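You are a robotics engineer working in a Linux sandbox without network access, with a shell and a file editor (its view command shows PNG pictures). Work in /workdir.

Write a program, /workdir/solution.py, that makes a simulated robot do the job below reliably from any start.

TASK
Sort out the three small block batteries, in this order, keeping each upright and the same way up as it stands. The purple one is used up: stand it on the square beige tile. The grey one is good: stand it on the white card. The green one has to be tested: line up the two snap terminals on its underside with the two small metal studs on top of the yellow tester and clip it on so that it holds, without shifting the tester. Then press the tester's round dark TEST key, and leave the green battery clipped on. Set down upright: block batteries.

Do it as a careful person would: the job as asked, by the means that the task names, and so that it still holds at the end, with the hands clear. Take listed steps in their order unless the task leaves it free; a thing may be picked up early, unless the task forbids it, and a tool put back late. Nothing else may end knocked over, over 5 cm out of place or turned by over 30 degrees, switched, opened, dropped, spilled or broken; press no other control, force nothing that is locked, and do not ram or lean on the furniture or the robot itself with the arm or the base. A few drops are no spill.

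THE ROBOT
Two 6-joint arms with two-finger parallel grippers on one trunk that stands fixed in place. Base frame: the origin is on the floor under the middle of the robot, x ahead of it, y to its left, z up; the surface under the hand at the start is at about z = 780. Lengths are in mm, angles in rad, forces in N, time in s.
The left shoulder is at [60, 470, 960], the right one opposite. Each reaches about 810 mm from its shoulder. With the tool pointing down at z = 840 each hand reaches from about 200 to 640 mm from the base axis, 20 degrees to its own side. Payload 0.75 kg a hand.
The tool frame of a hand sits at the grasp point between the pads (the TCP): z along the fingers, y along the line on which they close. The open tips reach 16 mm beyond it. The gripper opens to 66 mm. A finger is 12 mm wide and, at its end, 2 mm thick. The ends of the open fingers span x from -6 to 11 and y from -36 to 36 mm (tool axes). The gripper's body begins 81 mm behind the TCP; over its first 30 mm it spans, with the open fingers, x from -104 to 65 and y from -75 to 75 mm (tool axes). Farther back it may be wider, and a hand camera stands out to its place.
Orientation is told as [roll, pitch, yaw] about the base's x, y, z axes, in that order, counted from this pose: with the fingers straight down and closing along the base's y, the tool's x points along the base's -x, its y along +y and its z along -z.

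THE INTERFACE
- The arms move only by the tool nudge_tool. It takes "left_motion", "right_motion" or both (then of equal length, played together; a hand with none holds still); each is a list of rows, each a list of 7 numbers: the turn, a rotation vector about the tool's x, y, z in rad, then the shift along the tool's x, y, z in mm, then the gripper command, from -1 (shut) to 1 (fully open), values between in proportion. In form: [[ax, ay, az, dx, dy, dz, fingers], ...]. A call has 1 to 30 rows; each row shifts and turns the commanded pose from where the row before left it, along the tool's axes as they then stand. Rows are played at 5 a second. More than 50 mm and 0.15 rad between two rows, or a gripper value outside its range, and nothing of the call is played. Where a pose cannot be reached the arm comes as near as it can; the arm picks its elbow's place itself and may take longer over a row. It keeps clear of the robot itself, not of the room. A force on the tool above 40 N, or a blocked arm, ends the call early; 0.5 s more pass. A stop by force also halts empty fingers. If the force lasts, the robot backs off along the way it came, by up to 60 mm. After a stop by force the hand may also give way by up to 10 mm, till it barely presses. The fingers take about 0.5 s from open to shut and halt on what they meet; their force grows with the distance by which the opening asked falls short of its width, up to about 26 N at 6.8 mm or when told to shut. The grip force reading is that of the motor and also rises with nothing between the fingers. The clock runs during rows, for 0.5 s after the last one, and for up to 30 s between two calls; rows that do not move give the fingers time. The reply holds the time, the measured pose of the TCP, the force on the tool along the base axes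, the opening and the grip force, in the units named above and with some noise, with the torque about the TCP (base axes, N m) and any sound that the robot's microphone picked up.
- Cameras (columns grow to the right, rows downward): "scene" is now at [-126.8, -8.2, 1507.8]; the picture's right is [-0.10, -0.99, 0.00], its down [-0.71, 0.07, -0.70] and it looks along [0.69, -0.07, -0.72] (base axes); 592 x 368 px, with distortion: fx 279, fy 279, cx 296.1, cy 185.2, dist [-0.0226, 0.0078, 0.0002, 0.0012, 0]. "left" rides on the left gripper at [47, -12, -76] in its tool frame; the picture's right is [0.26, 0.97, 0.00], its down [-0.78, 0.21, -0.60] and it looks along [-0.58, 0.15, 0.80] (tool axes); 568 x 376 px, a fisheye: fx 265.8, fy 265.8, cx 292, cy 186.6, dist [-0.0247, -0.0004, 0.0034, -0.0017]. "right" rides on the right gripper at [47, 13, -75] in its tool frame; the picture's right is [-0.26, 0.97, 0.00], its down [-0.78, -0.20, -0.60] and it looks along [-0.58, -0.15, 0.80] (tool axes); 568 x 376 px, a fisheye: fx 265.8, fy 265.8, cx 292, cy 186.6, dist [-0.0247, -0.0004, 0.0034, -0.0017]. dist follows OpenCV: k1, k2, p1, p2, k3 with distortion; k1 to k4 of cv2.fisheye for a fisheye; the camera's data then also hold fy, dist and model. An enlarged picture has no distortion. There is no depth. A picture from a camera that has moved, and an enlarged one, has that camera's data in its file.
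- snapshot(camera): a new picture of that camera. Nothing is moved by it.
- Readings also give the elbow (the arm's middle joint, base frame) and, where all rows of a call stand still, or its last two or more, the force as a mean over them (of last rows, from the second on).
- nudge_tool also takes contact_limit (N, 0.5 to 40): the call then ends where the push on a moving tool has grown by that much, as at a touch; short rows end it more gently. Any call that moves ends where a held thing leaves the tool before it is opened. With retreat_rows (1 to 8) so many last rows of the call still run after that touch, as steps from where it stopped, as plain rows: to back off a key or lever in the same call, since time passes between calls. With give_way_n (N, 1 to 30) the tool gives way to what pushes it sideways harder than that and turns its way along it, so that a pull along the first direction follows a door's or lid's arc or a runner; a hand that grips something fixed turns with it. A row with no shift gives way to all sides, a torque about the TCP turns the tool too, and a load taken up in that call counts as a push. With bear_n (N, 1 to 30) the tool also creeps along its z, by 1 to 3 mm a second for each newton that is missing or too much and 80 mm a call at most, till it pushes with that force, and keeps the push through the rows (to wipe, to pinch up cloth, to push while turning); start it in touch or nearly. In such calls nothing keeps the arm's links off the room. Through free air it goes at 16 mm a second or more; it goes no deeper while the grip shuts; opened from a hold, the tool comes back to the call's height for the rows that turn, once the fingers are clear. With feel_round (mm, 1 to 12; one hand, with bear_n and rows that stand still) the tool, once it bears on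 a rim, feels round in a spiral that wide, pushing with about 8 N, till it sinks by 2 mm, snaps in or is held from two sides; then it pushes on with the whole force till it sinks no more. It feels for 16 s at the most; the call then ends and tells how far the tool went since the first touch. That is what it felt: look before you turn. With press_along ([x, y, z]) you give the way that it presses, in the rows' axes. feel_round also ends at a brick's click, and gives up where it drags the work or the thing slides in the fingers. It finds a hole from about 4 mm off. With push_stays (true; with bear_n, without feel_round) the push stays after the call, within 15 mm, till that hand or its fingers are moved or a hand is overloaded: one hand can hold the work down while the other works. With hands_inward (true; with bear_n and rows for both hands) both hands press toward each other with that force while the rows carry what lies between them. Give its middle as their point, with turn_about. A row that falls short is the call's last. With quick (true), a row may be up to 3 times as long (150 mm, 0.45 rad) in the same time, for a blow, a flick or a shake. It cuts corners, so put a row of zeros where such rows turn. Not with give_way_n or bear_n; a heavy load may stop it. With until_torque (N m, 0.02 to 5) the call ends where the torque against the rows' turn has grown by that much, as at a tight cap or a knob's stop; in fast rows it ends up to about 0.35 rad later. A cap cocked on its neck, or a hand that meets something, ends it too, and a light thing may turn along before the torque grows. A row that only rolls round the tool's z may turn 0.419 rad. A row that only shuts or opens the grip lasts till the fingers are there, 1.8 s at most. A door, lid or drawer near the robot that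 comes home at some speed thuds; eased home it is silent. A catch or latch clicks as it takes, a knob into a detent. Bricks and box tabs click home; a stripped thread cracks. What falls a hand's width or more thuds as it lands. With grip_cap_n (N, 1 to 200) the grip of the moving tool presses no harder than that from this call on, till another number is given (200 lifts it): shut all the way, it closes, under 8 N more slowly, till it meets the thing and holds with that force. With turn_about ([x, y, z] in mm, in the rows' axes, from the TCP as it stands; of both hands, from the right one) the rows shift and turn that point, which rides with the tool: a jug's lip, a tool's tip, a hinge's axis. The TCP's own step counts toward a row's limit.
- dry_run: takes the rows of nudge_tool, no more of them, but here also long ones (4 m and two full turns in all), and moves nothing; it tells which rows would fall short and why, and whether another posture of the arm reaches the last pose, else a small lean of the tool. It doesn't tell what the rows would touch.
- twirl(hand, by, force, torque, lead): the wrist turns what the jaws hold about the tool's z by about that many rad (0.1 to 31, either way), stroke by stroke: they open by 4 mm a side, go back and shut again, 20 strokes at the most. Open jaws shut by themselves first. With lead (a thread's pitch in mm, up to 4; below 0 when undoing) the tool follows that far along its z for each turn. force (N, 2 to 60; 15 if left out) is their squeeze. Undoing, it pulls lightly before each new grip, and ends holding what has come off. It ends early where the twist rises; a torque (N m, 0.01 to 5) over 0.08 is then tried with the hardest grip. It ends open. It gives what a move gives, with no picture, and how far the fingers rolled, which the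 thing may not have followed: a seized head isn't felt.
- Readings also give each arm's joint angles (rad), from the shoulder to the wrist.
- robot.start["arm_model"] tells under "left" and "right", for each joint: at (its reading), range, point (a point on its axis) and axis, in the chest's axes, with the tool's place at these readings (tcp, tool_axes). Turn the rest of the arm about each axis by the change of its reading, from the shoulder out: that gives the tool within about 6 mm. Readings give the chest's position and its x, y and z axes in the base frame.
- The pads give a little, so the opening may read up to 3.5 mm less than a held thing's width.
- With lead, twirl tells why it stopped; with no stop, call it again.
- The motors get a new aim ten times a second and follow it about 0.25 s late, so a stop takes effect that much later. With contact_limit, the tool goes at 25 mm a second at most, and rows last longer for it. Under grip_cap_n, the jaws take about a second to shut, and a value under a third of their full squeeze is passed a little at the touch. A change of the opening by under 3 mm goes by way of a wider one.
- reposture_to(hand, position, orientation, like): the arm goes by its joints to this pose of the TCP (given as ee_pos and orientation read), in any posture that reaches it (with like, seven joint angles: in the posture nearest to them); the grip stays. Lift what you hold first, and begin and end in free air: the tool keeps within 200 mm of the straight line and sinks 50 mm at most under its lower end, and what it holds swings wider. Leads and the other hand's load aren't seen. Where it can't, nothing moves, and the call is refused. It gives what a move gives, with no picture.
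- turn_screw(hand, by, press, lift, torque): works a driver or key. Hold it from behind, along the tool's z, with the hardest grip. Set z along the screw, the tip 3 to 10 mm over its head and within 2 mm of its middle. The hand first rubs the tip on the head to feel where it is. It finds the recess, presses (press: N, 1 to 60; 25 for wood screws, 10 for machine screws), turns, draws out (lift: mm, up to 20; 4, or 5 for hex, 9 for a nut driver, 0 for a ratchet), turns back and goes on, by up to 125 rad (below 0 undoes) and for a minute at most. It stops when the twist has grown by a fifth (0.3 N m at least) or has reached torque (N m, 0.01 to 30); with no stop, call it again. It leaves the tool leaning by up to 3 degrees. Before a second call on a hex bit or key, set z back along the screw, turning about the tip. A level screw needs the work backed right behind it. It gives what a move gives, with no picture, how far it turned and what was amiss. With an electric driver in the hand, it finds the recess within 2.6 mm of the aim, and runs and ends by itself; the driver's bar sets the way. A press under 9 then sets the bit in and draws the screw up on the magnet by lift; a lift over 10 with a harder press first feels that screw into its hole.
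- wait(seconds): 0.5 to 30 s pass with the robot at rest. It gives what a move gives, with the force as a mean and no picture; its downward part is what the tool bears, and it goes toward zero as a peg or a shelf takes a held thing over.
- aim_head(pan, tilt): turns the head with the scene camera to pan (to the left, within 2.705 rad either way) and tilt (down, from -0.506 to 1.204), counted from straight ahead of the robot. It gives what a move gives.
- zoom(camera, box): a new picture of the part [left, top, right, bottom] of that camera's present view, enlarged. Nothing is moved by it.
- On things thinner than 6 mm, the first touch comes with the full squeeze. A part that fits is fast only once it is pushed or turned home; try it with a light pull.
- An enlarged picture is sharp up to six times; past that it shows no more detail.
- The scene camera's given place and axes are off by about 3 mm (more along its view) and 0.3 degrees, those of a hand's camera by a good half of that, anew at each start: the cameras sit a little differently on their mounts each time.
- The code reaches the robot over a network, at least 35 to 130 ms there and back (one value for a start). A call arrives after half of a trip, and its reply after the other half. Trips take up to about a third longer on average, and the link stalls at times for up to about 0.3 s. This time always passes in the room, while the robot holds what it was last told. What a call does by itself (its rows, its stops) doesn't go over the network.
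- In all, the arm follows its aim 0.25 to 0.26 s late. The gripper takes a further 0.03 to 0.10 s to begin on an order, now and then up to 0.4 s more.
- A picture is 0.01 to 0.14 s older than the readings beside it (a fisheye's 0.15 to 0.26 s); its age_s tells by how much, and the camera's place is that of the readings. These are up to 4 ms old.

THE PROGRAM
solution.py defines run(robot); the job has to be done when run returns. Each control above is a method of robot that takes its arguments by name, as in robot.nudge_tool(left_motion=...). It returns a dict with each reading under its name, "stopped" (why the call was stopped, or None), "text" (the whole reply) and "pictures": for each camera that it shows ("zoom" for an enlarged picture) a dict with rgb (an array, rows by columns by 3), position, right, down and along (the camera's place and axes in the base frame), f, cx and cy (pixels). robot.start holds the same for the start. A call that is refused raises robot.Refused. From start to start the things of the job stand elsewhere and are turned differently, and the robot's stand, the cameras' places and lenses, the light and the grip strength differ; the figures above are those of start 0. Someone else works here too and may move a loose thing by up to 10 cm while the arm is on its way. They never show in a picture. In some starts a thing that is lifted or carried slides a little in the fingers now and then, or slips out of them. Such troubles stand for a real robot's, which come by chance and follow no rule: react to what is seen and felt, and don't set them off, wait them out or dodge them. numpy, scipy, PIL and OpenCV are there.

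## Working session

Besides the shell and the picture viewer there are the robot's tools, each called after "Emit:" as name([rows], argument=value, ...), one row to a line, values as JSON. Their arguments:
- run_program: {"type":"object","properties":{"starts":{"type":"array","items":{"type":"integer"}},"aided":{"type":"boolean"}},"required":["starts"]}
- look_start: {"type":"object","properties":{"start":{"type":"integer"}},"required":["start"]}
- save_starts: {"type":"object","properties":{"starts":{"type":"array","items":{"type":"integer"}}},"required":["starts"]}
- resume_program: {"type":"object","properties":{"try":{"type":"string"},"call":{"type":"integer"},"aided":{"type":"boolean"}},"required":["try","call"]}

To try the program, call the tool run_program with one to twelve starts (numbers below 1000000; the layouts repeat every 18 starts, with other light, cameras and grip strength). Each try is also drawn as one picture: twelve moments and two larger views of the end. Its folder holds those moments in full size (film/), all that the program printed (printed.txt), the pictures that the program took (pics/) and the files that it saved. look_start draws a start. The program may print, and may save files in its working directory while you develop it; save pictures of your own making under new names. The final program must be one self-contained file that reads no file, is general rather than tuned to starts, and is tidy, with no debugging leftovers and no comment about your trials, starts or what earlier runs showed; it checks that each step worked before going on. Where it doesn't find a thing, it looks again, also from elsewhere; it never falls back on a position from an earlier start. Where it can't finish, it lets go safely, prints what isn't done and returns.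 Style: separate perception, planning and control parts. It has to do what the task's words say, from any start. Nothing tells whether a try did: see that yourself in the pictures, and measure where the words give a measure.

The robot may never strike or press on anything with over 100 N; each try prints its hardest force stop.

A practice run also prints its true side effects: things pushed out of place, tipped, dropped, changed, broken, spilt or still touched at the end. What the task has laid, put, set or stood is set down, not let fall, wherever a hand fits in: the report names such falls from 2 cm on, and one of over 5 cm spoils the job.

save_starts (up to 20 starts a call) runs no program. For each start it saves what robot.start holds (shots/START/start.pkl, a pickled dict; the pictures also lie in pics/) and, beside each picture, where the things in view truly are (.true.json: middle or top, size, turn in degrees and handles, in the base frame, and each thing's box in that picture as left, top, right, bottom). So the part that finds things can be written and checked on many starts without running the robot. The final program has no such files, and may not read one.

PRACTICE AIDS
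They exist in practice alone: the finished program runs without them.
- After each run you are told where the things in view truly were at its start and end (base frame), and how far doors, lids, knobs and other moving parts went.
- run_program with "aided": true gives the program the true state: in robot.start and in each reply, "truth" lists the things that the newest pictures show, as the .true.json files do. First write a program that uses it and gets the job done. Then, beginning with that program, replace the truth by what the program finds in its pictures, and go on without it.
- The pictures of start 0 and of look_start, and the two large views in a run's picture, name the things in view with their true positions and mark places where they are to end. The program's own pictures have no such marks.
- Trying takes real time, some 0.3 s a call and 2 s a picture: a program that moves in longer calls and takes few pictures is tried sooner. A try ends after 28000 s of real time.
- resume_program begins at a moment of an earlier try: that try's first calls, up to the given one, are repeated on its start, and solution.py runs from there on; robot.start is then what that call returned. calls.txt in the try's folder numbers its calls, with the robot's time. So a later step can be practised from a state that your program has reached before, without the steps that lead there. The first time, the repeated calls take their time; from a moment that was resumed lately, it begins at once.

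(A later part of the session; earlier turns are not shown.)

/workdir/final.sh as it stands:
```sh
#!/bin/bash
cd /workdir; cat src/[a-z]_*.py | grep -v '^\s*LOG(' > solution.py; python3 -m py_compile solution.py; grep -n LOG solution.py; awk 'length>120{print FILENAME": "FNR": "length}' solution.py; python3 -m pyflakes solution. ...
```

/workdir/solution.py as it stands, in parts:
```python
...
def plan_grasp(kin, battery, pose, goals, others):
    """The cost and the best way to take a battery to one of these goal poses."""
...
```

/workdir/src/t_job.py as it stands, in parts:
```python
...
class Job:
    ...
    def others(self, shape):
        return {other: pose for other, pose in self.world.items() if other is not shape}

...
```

```bash
cd /workdir && sed -n 900,1482p solution.py
```

```text
    return min(options, key=lambda option: option[0])


def holds_for(battery, pose):
    """The tool's poses round a resting battery, each with what it costs."""
    if is_upright(pose):
        heading = pose[:3, 0]
        ways = [(lean, UP * height, cost) for lean in LEANS for height, cost in GRASP_HEIGHTS.items()]
    else:
        heading = pose[:3, 2]
        ways = [(lean, [-back, 0.0, TIP * np.cos(lean) + 6.0 * np.sin(lean) + 2.0 - battery.extent(pose) / 2], 0.0)
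                for lean, back in ((0.0, 0.0), (LEANS[2], 0.0), (TIPPING_LEAN, 9.0))]
    yaws = np.arctan2(heading[1], heading[0]) + np.arange(4) * np.pi / 2
    return [(level_pose(pose[:3, 3], yaw) @ tool_pose(offset, [0.0, -lean, 0.0]), cost + 4 * lean)
            for yaw in yaws for lean, offset, cost in ways]


def plan_grasp(kin, battery, pose, goals, others):
    """The cost and the best way to take a battery to one of these goal poses."""
    picks = []
    for tool, cost in holds_for(battery, pose):
        width = battery.extent(pose, tool[:3, 1])
        cramped, gap = min((room_cost(tool, width + spare, others) + 0.25 * (24 - spare), width + spare)
                           for spare in (24.0, 18.0, 13.0) if width + spare <= FULL_GAP)
        picks.append((cost + posture_cost(kin, tool) + cramped + width / 9, tool, width, gap))
    best = IMPOSSIBLE, None
    for cost, tool, width, gap in sorted(picks, key=lambda pick: pick[0]):
        if cost < best[0]:
            held = inverse(tool) @ pose
            more, goal = plan_setting(kin, tool, held, width + 14, goals, others)
            best = min(best, (cost + more, Grasp(battery, held, width, gap, pose, goal)), key=lambda option: option[0])
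    return best


def goals_on(plate, pose):
    return GREEN.resting(pose[:3, 3], UPRIGHT, YAWS, pose[2, 3] + plate.size[2] / 2)


def goals_on_tester(pose):
    return [pose @ level_pose(SOCKET + UP * BATTERY_SIZE[2] / 2, yaw) for yaw in (0.0, np.pi)]


def goals_aside(position, attitudes, others, room=42.0):
    """Poses on the table at the nearest places that have this room (mm) and lie among the other things."""
    taken = np.array([position] + [pose[:3, 3] for pose in others.values()])[:, :2]
    low, high = taken.min(0) + 10.0, taken.max(0)

    def badness(place):
        return flat_distance(place, position) + 20 * max(room - clearance([[*place, TABLE]], others), 0)

    places = sorted(product(*(np.arange(a, max(a, b) + 1, 20.0) for a, b in zip(low, high))), key=badness)
    second = next((place for place in places if flat_distance(place, places[0]) > 50), places[-1])
    return [pose for place in (places[0], second) for attitude in attitudes
            for pose in GREEN.resting(place, attitude, YAWS)]


def goals_for_fallen(kins, battery, pose, eye, others):
    """Where a fallen battery goes next on its way to standing. It is stood up only once its print has been read."""
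    def leads(start, goals, least_facing):
        return (goals and (faces(start, eye) > least_facing or not is_upright(goals[0]))
                and any(plan_grasp(kin, battery, start, goals, others)[1] for kin in kins))

    goals = goals_aside(pose[:3, 3], [UPRIGHT], others, 65.0)
    lying = goals_aside(pose[:3, 3], [ON_BACK, ON_BACK.T, *ON_SIDES], others, 65.0)
    for _ in range(2):
        if not leads(pose, goals, 0.0):
            goals = [goal for goal in lying if leads(goal, goals[::2], 0.42)]
    return goals


def plan_press(kin, key, others):
    """The cost and the tool's pose with which the shut fingers best touch the key."""
    options = []
    for twist, lean in product(np.radians(np.arange(-90, 91, 22.5)), LEANS):
        tool = tool_pose(key, [0.0, -lean, kin.bearing(key) + twist])
        tool = tool @ make_pose(None, [-min(20 * lean, 4.0), 0.0, -TIP])
        options.append((posture_cost(kin, tool) + room_cost(tool, 0.0, others) + 4 * lean, tool))
    return min(options, key=lambda option: option[0])


def least_lift(points, floor, others):
    """How far these points have to be raised to be above this height and well clear of the other things."""
    lift = floor - points[:, 2].min()
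    while clearance(points + UP * lift, others) < CARRY_ROOM:
        lift += 2.0
    return lift


def plan_carry(kin, tool, held, goal, others):
    """Tool poses that lift a held battery and carry it to over its goal, low over whatever lies between."""
    body = np.vstack([transform(held, battery_points()), hand_points(BATTERY_SIZE[1])])
    last = goal @ inverse(held)
    floor = max(TABLE + CARRY_ROOM, goal[2, 3] - BATTERY_SIZE[2] / 2 + 0.6 * CARRY_ROOM)
    across = np.cross(UP, unit(last[:3, 3] - tool[:3, 3]) * [1, 1, 0])
    roll, pitch, yaw = kin.angles(tool)
    righted = tool_pose(tool[:3, 3], [roll, max(pitch, min(kin.angles(last)[1], 0.0)), yaw])
    line = kin.line(tool, righted, 12.0) + kin.line(righted, last, 12.0)
    bow = np.sin(np.linspace(0, np.pi, len(line)))
    apart = np.abs(np.arange(len(line))[:, None] - np.arange(len(line)))
    options = []
    for detour in (0.0, -35.0, 35.0, -70.0, 70.0):
        way = [shifted(pose, across * detour * share + UP * (tool[2, 3] - pose[2, 3]))
               for pose, share in zip(line, bow)]
        lifts = np.array([least_lift(transform(pose, body), floor, others) for pose in way])
        lifts = (lifts - 10.0 * np.maximum(apart - 1, 0)).max(1)
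        way = [shifted(pose, UP * lift) for pose, lift in zip(way, lifts)]
        lack = max(0.0, 10 - min(kin.spare_reach(pose) for pose in way))
        options.append((lifts.max() + 0.5 * lifts.mean() + 0.15 * abs(detour) + 3 * lack, way))
    return min(options, key=lambda option: option[0])[1]

# ======================================================================================
# Control: one arm
# ======================================================================================

SHOULDER = 1
FRICTION = np.array([2.7, 19.5, 5.4, 1.8, 3.0, 3.4]) * 1e-3         # how far each joint trails its aim, in rad
STIFFNESS = np.array([150.0, 200.0, 230.0, 40.0, 40.0, 10.0]) * 1e3     # N mm per rad
DAMPING = np.array([30.0, 120.0, 60.0, 20.0, 20.0, 10.0])           # mm of miss that a rad of joint motion is worth
MISS_WEIGHTS = np.array([1.0, 1.0, 1.0, 70.0, 70.0, 70.0])
SLACK = 8e-4
PUSH_STEP = 2.0
DRAG = 1.2                      # the longest step sideways for a tool that may be in touch


class Trouble(Exception):
    """A step did not work out."""


def rows_between(start, end):
    """The turns and shifts, in the tool's axes, that lead from one pose to another in steps the robot takes."""
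    way = difference(start, end)
    count = int(1 + max(np.linalg.norm(way[:3]) / 48.0, np.linalg.norm(way[3:]) / 0.145))
    poses = [displaced(start, way * k / count) for k in range(count + 1)]
    steps = [inverse(before) @ after for before, after in zip(poses, poses[1:])]
    return [np.r_[Rotation.from_matrix(step[:3, :3]).as_rotvec(), step[:3, 3]].tolist() for step in steps]


class Arm:
    """Moves a soft arm accurately. reading is the tool's pose as the motors tell it, pose the true one."""

    def __init__(self, robot, side):
        start = robot.start
        self.robot, self.side = robot, side
        self.kin = Kinematics(start["arm_model"][side],
                              make_pose(np.array(start["chest axes"]).T, start["chest position"]))
        self.joints = np.array(start[f"{side}_joint angles"])[MOVING_JOINTS]
        self.error = np.zeros(6)
        self.opening = FULL_GAP
        self.gripping = False
        self.pushing = 0.0
        self.heard = ""
        self._take(start)
        self._forget_aim()

    def _take(self, reply):
        self.reply = reply
        self.reading = tool_pose(reply[f"{self.side}_ee_pos"], reply[f"{self.side}_orientation"])
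        self.joints = self.kin.solve(self.reading, self.joints)
        self.gap = reply[f"{self.side}_finger_gap"]
        self.force = np.array(reply[f"{self.side}_contact_force"])
        self.heard += " ".join(line for line in reply["text"].splitlines() if line.startswith("heard"))

    def _forget_aim(self):
        self.aim, self.ways, self.pushing = self.joints.copy(), np.zeros(6), 0.0

    def _error_axes(self, pose):
        return np.kron(np.eye(2), turn(UP * self.kin.bearing(pose[:3, 3])))

    @property
    def pose(self):
        return displaced(self.reading, self._error_axes(self.reading) @ self.error)

    @property
    def holds(self):
        return self.gripping and self.gap > 0.6 * BATTERY_SIZE[0]

    def reading_for(self, pose):
        return displaced(pose, -self._error_axes(pose) @ self.error)

    def locate(self, pose):
        """Takes this as the tool's true pose from now on."""
        self.error = self._error_axes(self.reading).T @ difference(self.reading, pose)

    def _send(self, aims, rest=1):
        """Plays joint aims as rows, and so many rows that stand still."""
        fingers = float(np.clip(2 * self.opening / FULL_GAP - 1, -1, 1))
        poses = [self.kin.forward(aim)[0] for aim in (self.aim, *aims)]
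        rows = [[*row, fingers] for before, after in zip(poses, poses[1:]) for row in rows_between(before, after)]
        rows += [[0.0] * 6 + [fingers]] * rest
        self.aim = aims[-1] if aims else self.aim
        for first in range(0, len(rows), 30):
            self._take(self.robot.nudge_tool(**{f"{self.side}_motion": rows[first:first + 30]}))
            if self.reply["stopped"]:
                self._forget_aim()
                raise Trouble(f"the {self.side} arm was stopped: {self.reply['stopped']}")

    def _follow(self, path):
        """Takes the joints along a path, leading each by its friction the way it is to go."""
        sag = self.aim - self.joints - self.ways * FRICTION
        reached, aims = self.joints, []
        for wanted in path:
            change = wanted - reached
            moves = (change * self.ways > 0) | (np.abs(change) > SLACK)
            self.ways = np.where(moves, np.sign(change), self.ways)
            reached = np.where(moves, wanted, reached)
            aims.append(reached + sag + self.ways * FRICTION)
        self._send(aims)

    def _correct(self, target, turn_back=5e-3):
        """Takes up a small miss. The sticky shoulder is turned back only for more than turn_back (rad)."""
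        miss = difference(self.reading, target)
        miss[3:] -= np.clip(miss[3:], -0.005, 0.005)
        jacobian = self.kin.forward(self.joints)[1] * MISS_WEIGHTS[:, None]
        for damping in (DAMPING, DAMPING + 1e5 * np.eye(6)[SHOULDER]):
            change = np.linalg.solve(jacobian.T @ jacobian + np.diag(damping ** 2), jacobian.T @ (miss * MISS_WEIGHTS))
            if not 0 < -change[SHOULDER] * self.ways[SHOULDER] < turn_back:
                break
        self._follow([self.joints + change])

    def travel(self, poses, step=24.0):
        """Goes through true poses along straight lines."""
        readings = [self.reading] + [self.kin.within_reach(self.reading_for(pose)) for pose in poses]
        path = [self.joints]
        for start, end in zip(readings, readings[1:]):
            for reading in self.kin.line(start, end, step):
                path.append(self.kin.solve(reading, path[-1]))
        self._follow(path[1:])

    def move(self, pose, step=24.0, tolerance=3.0):
        """Goes to a true pose, and corrects till it is within tolerance (mm)."""
        target = self.kin.within_reach(self.reading_for(pose))
        for _ in range(5):
            miss = np.linalg.norm(difference(self.reading, target) * MISS_WEIGHTS)
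            if miss < tolerance:
                return
            if miss < 6.0:
                self._correct(target)
            else:
                self.travel([pose], step)
        if np.linalg.norm(difference(self.reading, target)[:3]) > tolerance + 4.0:
            raise Trouble(f"the {self.side} hand does not get to its place")

    def rest(self, seconds=0.5):
        self._take(self.robot.wait(seconds=seconds))

    def open_to(self, gap):
        self.opening, self.gripping = gap, gap == 0
        self._send([], rest=3)

    def push(self, force):
        """Adds to the downward push (N), sharing it among the joints so that nothing pushes sideways."""
        levers = self.kin.forward(self.joints)[1][2]
        self.pushing += force
        self._send([self.aim - force * levers / STIFFNESS])

    def _turn_shoulder_down(self):
        """Takes up the shoulder's friction, so that the next small step down is followed at once."""
        down = -np.sign(self.kin.forward(self.joints)[1][2, SHOULDER])
        slack = (down - self.ways[SHOULDER]) * FRICTION[SHOULDER]
        self.ways[SHOULDER] = down
        self._send([self.aim + 0.9 * slack * np.eye(6)[SHOULDER]], rest=0)

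    def press(self, pose, force, depth, sound=None):
        """Sinks along the vertical through the pose till it bears with this force (N) or hears the sound.

        Tells whether it met anything by the time it was depth (mm) below the pose.
        """
        line = self.reading_for(pose)
        self._turn_shoulder_down()
        self.heard, self.pushing, stalled = "", 0.0, False
        while self.pushing < force and self.force[2] < force + 15 and not (sound and sound in self.heard):
            above = self.reading[2, 3] - line[2, 3]
            if above < -depth:
                return False
            if stalled:
                self.push(PUSH_STEP)
            else:
                aside = (self.reading - line)[:3, 3] * [1, 1, 0]
                left_over = unit(aside) * max(np.linalg.norm(aside) - DRAG, 0) * (above < 2.0)
                self._correct(shifted(line, left_over + UP * (above - 2.0)), turn_back=np.inf)
            stalled = line[2, 3] + above - self.reading[2, 3] < 0.7
            if not stalled:
                self.pushing = 0.0
        return True

    def ease(self):
        """Takes the push off."""
        self.push(-self.pushing - 1.0)
        self.pushing = 0.0


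# ======================================================================================
# The job
# ======================================================================================

ATTEMPTS = 12                   # at one step
FAILURES = 5                    # in a row
TRAVEL_HEIGHT = 925.0
STRETCH = 6                     # poses of a carry between two looks at the hold


@dataclass
class Step:
    text: str
    needs: tuple
    is_done: Callable
    act: Callable


class Job:
    def __init__(self, robot):
        self.refused = robot.Refused
        self.eyes = Eyes(robot)
        self.arms = [Arm(robot, "left"), Arm(robot, "right")]
        self.world = {}             # the poses of the things that have been found
        self.grasp = None
        self.failures = 0
        self.clipped = False
        self.tested = False

    def run(self):
        """Does the steps in their order, and returns those that are not done."""
        steps = [Step("stand the purple battery on the tile", (PURPLE, TILE),
                      lambda: self.stands_on(PURPLE, TILE), lambda: self.stand_on(PURPLE, TILE)),
                 Step("stand the grey battery on the card", (GREY, CARD),
                      lambda: self.stands_on(GREY, CARD), lambda: self.stand_on(GREY, CARD)),
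                 Step("clip the green battery onto the tester", (GREEN, TESTER), self.is_clipped, self.clip_on),
                 Step("press the TEST key", (TESTER,), lambda: self.tested, self.press_key)]
        tries = [0] * len(steps)
        while True:
            self.guarded(self.look_round)
            undone = [step for step in steps if not step.is_done()]
            if not undone or tries[steps.index(undone[0])] == ATTEMPTS or self.failures == FAILURES:
                return [step.text for step in undone]
            tries[steps.index(undone[0])] += 1
            self.failures = 0 if self.guarded(self.attempt, undone[0]) else self.failures + 1
            for arm in self.arms if self.failures else []:
                self.let_go(arm)

    def guarded(self, action, *arguments):
        """Runs the action, and tells whether it went through."""
        try:
            action(*arguments)
        except (Trouble, self.refused) as trouble:
            print(f"Trouble: {trouble}.")
            return False
        return True

    def attempt(self, step):
        for shape in step.needs:
            if shape not in self.world:
                self.look_for(shape)
        fallen = [shape for shape in step.needs if not is_upright(self.world[shape])]
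        if fallen:
            self.stand_up(fallen[0])
        elif not step.is_done():
            step.act()

    # ---- Looking ----

    def look_round(self):
        for arm in self.arms:
            self.park(arm)
        self.eyes.face_table()
        self.world = self.eyes.survey(self.world)

    def look_for(self, shape):
        """Looks for a missing thing with the head turned, and then from above with the hands' cameras."""
        for pan in (0.35, -0.35):
            self.eyes.face_table(pan)
            self.world = self.eyes.search([shape], Eyes.BENCH, self.world)
            if shape in self.world:
                return
        for arm, rows in zip(self.arms, ((300.0, 80.0), (-100.0, -340.0))):
            for y, x in product(rows, (300.0, 440.0)):
                arm.opening = FULL_GAP
                arm.travel([tool_pose([x, y, 1030.0], [0.0, 0.0, 0.0])])
                arm.rest()
                self.world = self.eyes.search([shape], [[x + 50, y, TABLE] + CUBE * [130, 170, 0]], self.world, arm)
                if shape in self.world:
                    break
            self.park(arm)
            if shape in self.world:
                return
        raise Trouble(f"the {shape.name} is not found")

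    def others(self, shape):
        return {other: pose for other, pose in self.world.items() if other is not shape}

    def sight(self, arm, shape, reach=22.0, doubt=12.0):
        """Finds the hand's true place by a thing that its camera sees, and returns that thing's pose in its frame."""
        arm.rest()
        pose, reach = self.world[shape], reach * (1 + 0.25 * self.failures)
        in_front = [arm.pose @ self.grasp.held] if arm.holds else []
        in_front += [self.world[GREEN]] if shape is TESTER and self.clipped and GREEN in self.world else []
        seen = self.eyes.from_hand(arm, shape, pose, reach, doubt, in_front)
        if seen is None or flat_distance((arm.pose @ seen)[:3, 3], pose[:3, 3]) > reach:
            raise Trouble(f"the {shape.name} is not where it was")
        arm.locate(pose @ inverse(seen))
        return seen

    def check_hold(self, arm):
        """Looks at the held battery, and tells whether it has slid."""
        grasp, before = self.grasp, self.grasp.held
        arm.rest()
        if not arm.holds:
            raise Trouble(f"the {grasp.battery.name} has slipped out")
        seen = self.eyes.in_hand(arm, grasp.battery, before)
        grasp.held = before if seen is None else seen
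        return np.linalg.norm(difference(before, grasp.held) * MISS_WEIGHTS) > 3.0

    def stands_on(self, battery, plate):
        return (battery in self.world and plate in self.world and is_upright(self.world[battery])
                and covers(plate, self.world[plate], self.world[battery][:3, 3], 16.0))

    def is_clipped(self):
        """Whether the green battery has snapped on and has not been seen elsewhere since."""
        if self.clipped and GREEN in self.world and TESTER in self.world:
            pose, socket = self.world[GREEN], transform(self.world[TESTER], SOCKET)
            self.clipped = is_upright(pose) and flat_distance(pose[:3, 3], socket) < 15.0
        return self.clipped

    # ---- Moving ----

    def rise(self, arm):
        if arm.pose[2, 3] < TRAVEL_HEIGHT - 15:
            arm.travel([shifted(arm.pose, UP * (TRAVEL_HEIGHT - arm.pose[2, 3]))], step=14.0)

    def park(self, arm):
        place = tool_pose([330.0, np.sign(arm.kin.shoulder[1]) * 600.0, 1000.0], [0.0, 0.0, 0.0])
        if flat_distance(arm.pose[:3, 3], place[:3, 3]) > 40:
            self.rise(arm)
            arm.travel([place])

    def approach(self, arm, tool):
        """Comes down from above to hover over a tool pose."""
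        arm.travel([shifted(tool, UP * max(TRAVEL_HEIGHT - tool[2, 3], HOVER + 20)), shifted(tool, UP * HOVER)])

    def pick(self, battery, goals):
        """Takes the battery with the hand and the grasp that best suit one of these goals."""
        pose = self.world[battery]
        (cost, grasp), arm = min(((plan_grasp(arm.kin, battery, pose, goals, self.others(battery)), arm)
                                  for arm in self.arms), key=lambda option: option[0][0])
        if grasp is None:
            raise Trouble(f"no hand can take the {battery.name} to its place")
        tool = pose @ inverse(grasp.held)
        over = make_pose(tool[:3, :3], [*tool[:2, 3], battery.corners(pose)[:, 2].max() + TIP + 10.0])
        self.grasp, arm.opening = grasp, grasp.gap
        self.approach(arm, shifted(tool, UP * 5))
        self.sight(arm, battery)
        arm.move(over, tolerance=2.5)
        self.sight(arm, battery, 8.0, 3.0)
        arm.move(over, tolerance=2.5)
        arm.move(tool, step=9.0, tolerance=2.0)
        grasp.held = squared(self.sight(arm, battery, 8.0, 3.0))
        arm.open_to(0.0)
        if abs(arm.gap + 0.6 - grasp.width) > 3.0:
            arm.open_to(grasp.gap)
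            raise Trouble(f"the fingers did not shut squarely on the {battery.name}")
        seen = self.eyes.from_hand(arm, battery, arm.pose @ grasp.held, 5.0, 2.0)
        grasp.held = grasp.held if seen is None else seen
        return arm

    def carry(self, arm, goals, stand_off=0.0, careful=True):
        """Carries the battery to over the best of these goals, or so far (mm) beyond it as the hand points.

        It looks at the hold on the way, and plans anew when the battery has slid.
        """
        grasp, others, way = self.grasp, self.others(self.grasp.battery), None
        for _ in range(30):
            if way is None:
                cost, goal = plan_setting(arm.kin, arm.pose, grasp.held, grasp.width + 14, goals, others)
                if goal is None or careful and (cost > 1.5 * IMPOSSIBLE or not grasp.will_last(arm.pose, goal)):
                    raise Trouble(f"the {grasp.battery.name} has slid too far in the fingers")
                grasp.goal = goal
                way = plan_carry(arm.kin, arm.pose, grasp.held, self.beyond(arm, stand_off), others)
                arm.move(way.pop(0), step=8.0, tolerance=5.0)
            else:
                arm.travel(way[:STRETCH], step=15.0)
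                del way[:STRETCH]
            if self.check_hold(arm):
                way = None
            elif not way:
                return
        raise Trouble(f"the {grasp.battery.name} does not hold still in the fingers")

    def beyond(self, arm, distance):
        """The held battery's goal, shifted away from the hand's camera, which then has it in view."""
        heading = arm.kin.angles(self.grasp.goal @ inverse(self.grasp.held))[2]
        return shifted(self.grasp.goal, turn(UP * heading) @ [distance, 0.0, 0.0])

    def hold_over(self, arm, pose, height, tolerance):
        """Brings the held battery to this height over a pose, making up for any slide."""
        for _ in range(3):
            arm.move(shifted(pose, UP * height) @ inverse(self.grasp.held), tolerance=tolerance)
            if not self.check_hold(arm):
                return

    def set_down(self, arm):
        grasp = self.grasp
        self.hold_over(arm, grasp.goal, 10.0, 4.0)
        if not arm.press(grasp.goal @ inverse(grasp.held), 4.0, 14.0):
            raise Trouble(f"the {grasp.battery.name} meets nothing to stand on")
        arm.ease()
        self.release(arm)

    def release(self, arm):
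        self.world[self.grasp.battery] = self.grasp.goal
        arm.open_to(self.grasp.gap)
        self.rise(arm)

    def let_go(self, arm):
        """Puts a battery that is still held down at a free place nearby."""
        for _ in range(3):
            if arm.holds:
                self.guarded(self.put_aside, arm)
        if arm.holds:
            self.guarded(arm.press, shifted(arm.pose, UP * (TABLE - arm.pose[2, 3])), 4.0, 0.0)
            self.guarded(self.release, arm)
        arm.gripping, arm.error = False, np.zeros(6)

    def put_aside(self, arm):
        grasp = self.grasp
        self.world = {**self.world, **self.eyes.survey(self.others(grasp.battery))}
        goals = goals_aside((arm.pose @ grasp.held)[:3, 3], [grasp.origin[:3, :3]], self.others(grasp.battery))
        self.carry(arm, goals, careful=False)
        self.set_down(arm)

    # ---- The steps ----

    def stand_on(self, battery, plate):
        goals = goals_on(plate, self.world[plate])
        arm = self.pick(battery, goals)
        self.carry(arm, goals)
        self.sight(arm, plate)
        self.set_down(arm)

    def stand_up(self, battery):
        goals = goals_for_fallen([arm.kin for arm in self.arms], battery, self.world[battery], self.eyes.scene.eye,
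                                 self.others(battery))
        arm = self.pick(battery, goals)
        self.carry(arm, goals)
        self.set_down(arm)

    def clip_on(self):
        goals = goals_on_tester(self.world[TESTER])
        arm = self.pick(GREEN, goals)
        self.carry(arm, goals, stand_off=20.0)
        grasp = self.grasp
        self.sight(arm, TESTER)
        arm.move(shifted(self.beyond(arm, 20.0), UP * 18) @ inverse(grasp.held), tolerance=4.0)
        self.sight(arm, TESTER, 8.0, 4.0)
        for _ in range(3):
            self.hold_over(arm, grasp.goal, 10.0, 2.0)
            self.sight(arm, TESTER, 5.0, 0.7)
            arm.press(grasp.goal @ inverse(grasp.held), 12.0, 8.0, "snap")
            if "snap" in arm.heard:
                self.clipped, self.tested = True, False
                arm.push(4.0)
                self.release(arm)
                return
            arm.ease()
        raise Trouble("the green battery does not snap on")

    def press_key(self):
        key = transform(self.world[TESTER], KEY)
        others = {**self.others(TESTER), GREEN: goals_on_tester(self.world[TESTER])[0]}
        (_, tool), arm = min(((plan_press(arm.kin, key, others), arm) for arm in self.arms),
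                             key=lambda option: option[0][0] + (not option[1].error.any()))
        arm.opening = 0.0
        self.approach(arm, tool)
        self.sight(arm, TESTER)
        arm.move(shifted(tool, UP * 12), step=12.0, tolerance=2.0)
        self.sight(arm, TESTER, 8.0, 2.0)
        arm.press(tool, 6.0, 16.0)
        self.tested = "click" in arm.heard
        arm.ease()
        self.rise(arm)


def run(robot):
    undone = Job(robot).run()
    print("Not done: " + "; ".join(undone) + "." if undone else "The job is done.")
```

```bash
cd /workdir && grep -n "(cost, grasp), arm" -A4 src/t_job.py; grep -n "LOG(" src/t_job.py | head -40; for f in src/[a-z]_*.py; do echo "$f: $(tail -c 30 $f | od -c | tail -3 | head -2 | tr -d '\n' | tail -c 60)"; head -3 $f | cat -A | cut -c1-40; done
```

```text
155:        (cost, grasp), arm = min(((plan_grasp(arm.kin, battery, pose, goals, self.others(battery)), arm)
156-                                  for arm in self.arms), key=lambda option: option[0][0])
157-        if grasp is None:
158-            raise Trouble(f"no hand can take the {battery.name} to its place")
159-        tool = pose @ inverse(grasp.held)
76:        LOG("world", world={s.name: p for s, p in self.world.items()})
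111:        LOG("look", arm=arm, shape=shape, error=arm.error.copy(), seen=seen, held=self.grasp.held if arm.holds else None)
121:        LOG("held", held=seen, before=before, shape=grasp.battery)
161:        LOG("grasp", shape=battery, side=arm.side, angles=arm.kin.angles(tool), width=grasp.width, gap=grasp.gap, cost=cost, z=tool[2, 3] - pose[2, 3])
271:            LOG("clip", off=difference(grasp.goal, arm.pose @ grasp.held), pushing=arm.pushing, heard=arm.heard)
292:        LOG("key", off=difference(tool, arm.pose), heard=arm.heard)
src/a_geom.py: 0020   T   r   u   e   )   ,       1   e   -   9   )  \n  \n
"""Sorts three block batteries: purple o
$
Parts: geometry, perception (pictures to
src/b_picture.py: 0020   R   _   R   E   P   L   I   C   A   T   E   )  \n  \n
$
# ======================================
# Perception: cameras$
src/c_shapes.py: 0020       *   B   A   T   T   E   R   I   E   S   )  \n  \n
$
# ======================================
# Perception: what the things look like$
src/d_fit.py: 0020       e   l   s   e       u   n   m   o   v   e   d  \n
$
# ======================================
# Perception: fitting a shape's edges to
src/e_hand.py: 0020       *       [   1   ,       0   ,       1   ]   )  \n
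$
# ======================================
# The gripper's shape$
src/f_find.py: 0020   e       @       e   n   d   _   o   v   e   r  \n  \n
$
# ======================================
# Perception: finding things on the tabl
src/g_eyes.py: 0020   0   .   5       e   l   s   e       N   o   n   e  \n
$
# ======================================
# Perception: looking through the robot'
src/k_kin.py: 0020       c   o   u   n   t       +       1   )   ]  \n  \n
$
# ======================================
# Planning: the arm's kinematics$
src/l_plan.py: 0020   o   p   t   i   o   n   [   0   ]   )   [   1   ]  \n
$
# ======================================
# Planning: grasps and room for the hand
src/p_arm.py: 0020   u   s   h   i   n   g       =       0   .   0  \n  \n
$
# ======================================
# Control: one arm$
src/t_job.py: 0020   o   b       i   s       d   o   n   e   .   "   )  \n
$
# ======================================
# The job$
```

```bash
cd /workdir && python3 - <<'E'
import glob
for f in sorted(glob.glob('src/[a-z]_*.py')):
    s=open(f).read().rstrip('\n')+'\n'
    if not f.endswith('t_job.py'): s+='\n'
    if f.endswith('t_job.py'):
        s=s.replace("""        (cost, grasp), arm = min(((plan_grasp(arm.kin, battery, pose, goals, self.others(battery)), arm)
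                                  for arm in self.arms), key=lambda option: option[0][0])""","""        (_, grasp), arm = min(((plan_grasp(arm.kin, battery, pose, goals, self.others(battery)), arm)
                               for arm in self.arms), key=lambda option: option[0][0])""").replace("cost=cost, ","cost=_, ")
    open(f,'w').write(s)
E
./final.sh; wc -l solution.py; cp solution.py final_v1.py; python3 - <<'E'
import ast,re
s=open('/workdir/solution.py').read()
t=ast.parse(s)
names=[]
for n in ast.walk(t):
    if isinstance(n,(ast.FunctionDef,ast.ClassDef)): names.append(n.name)
for n in t.body:
    if isinstance(n,ast.Assign):
        for x in n.targets:
            if isinstance(x,ast.Name): names.append(x.id)
for n in set(names):
    if len(re.findall(r'\b'+n+r'\b',s))<2: print('unused',n)
E
```

```text
1486 solution.py
```

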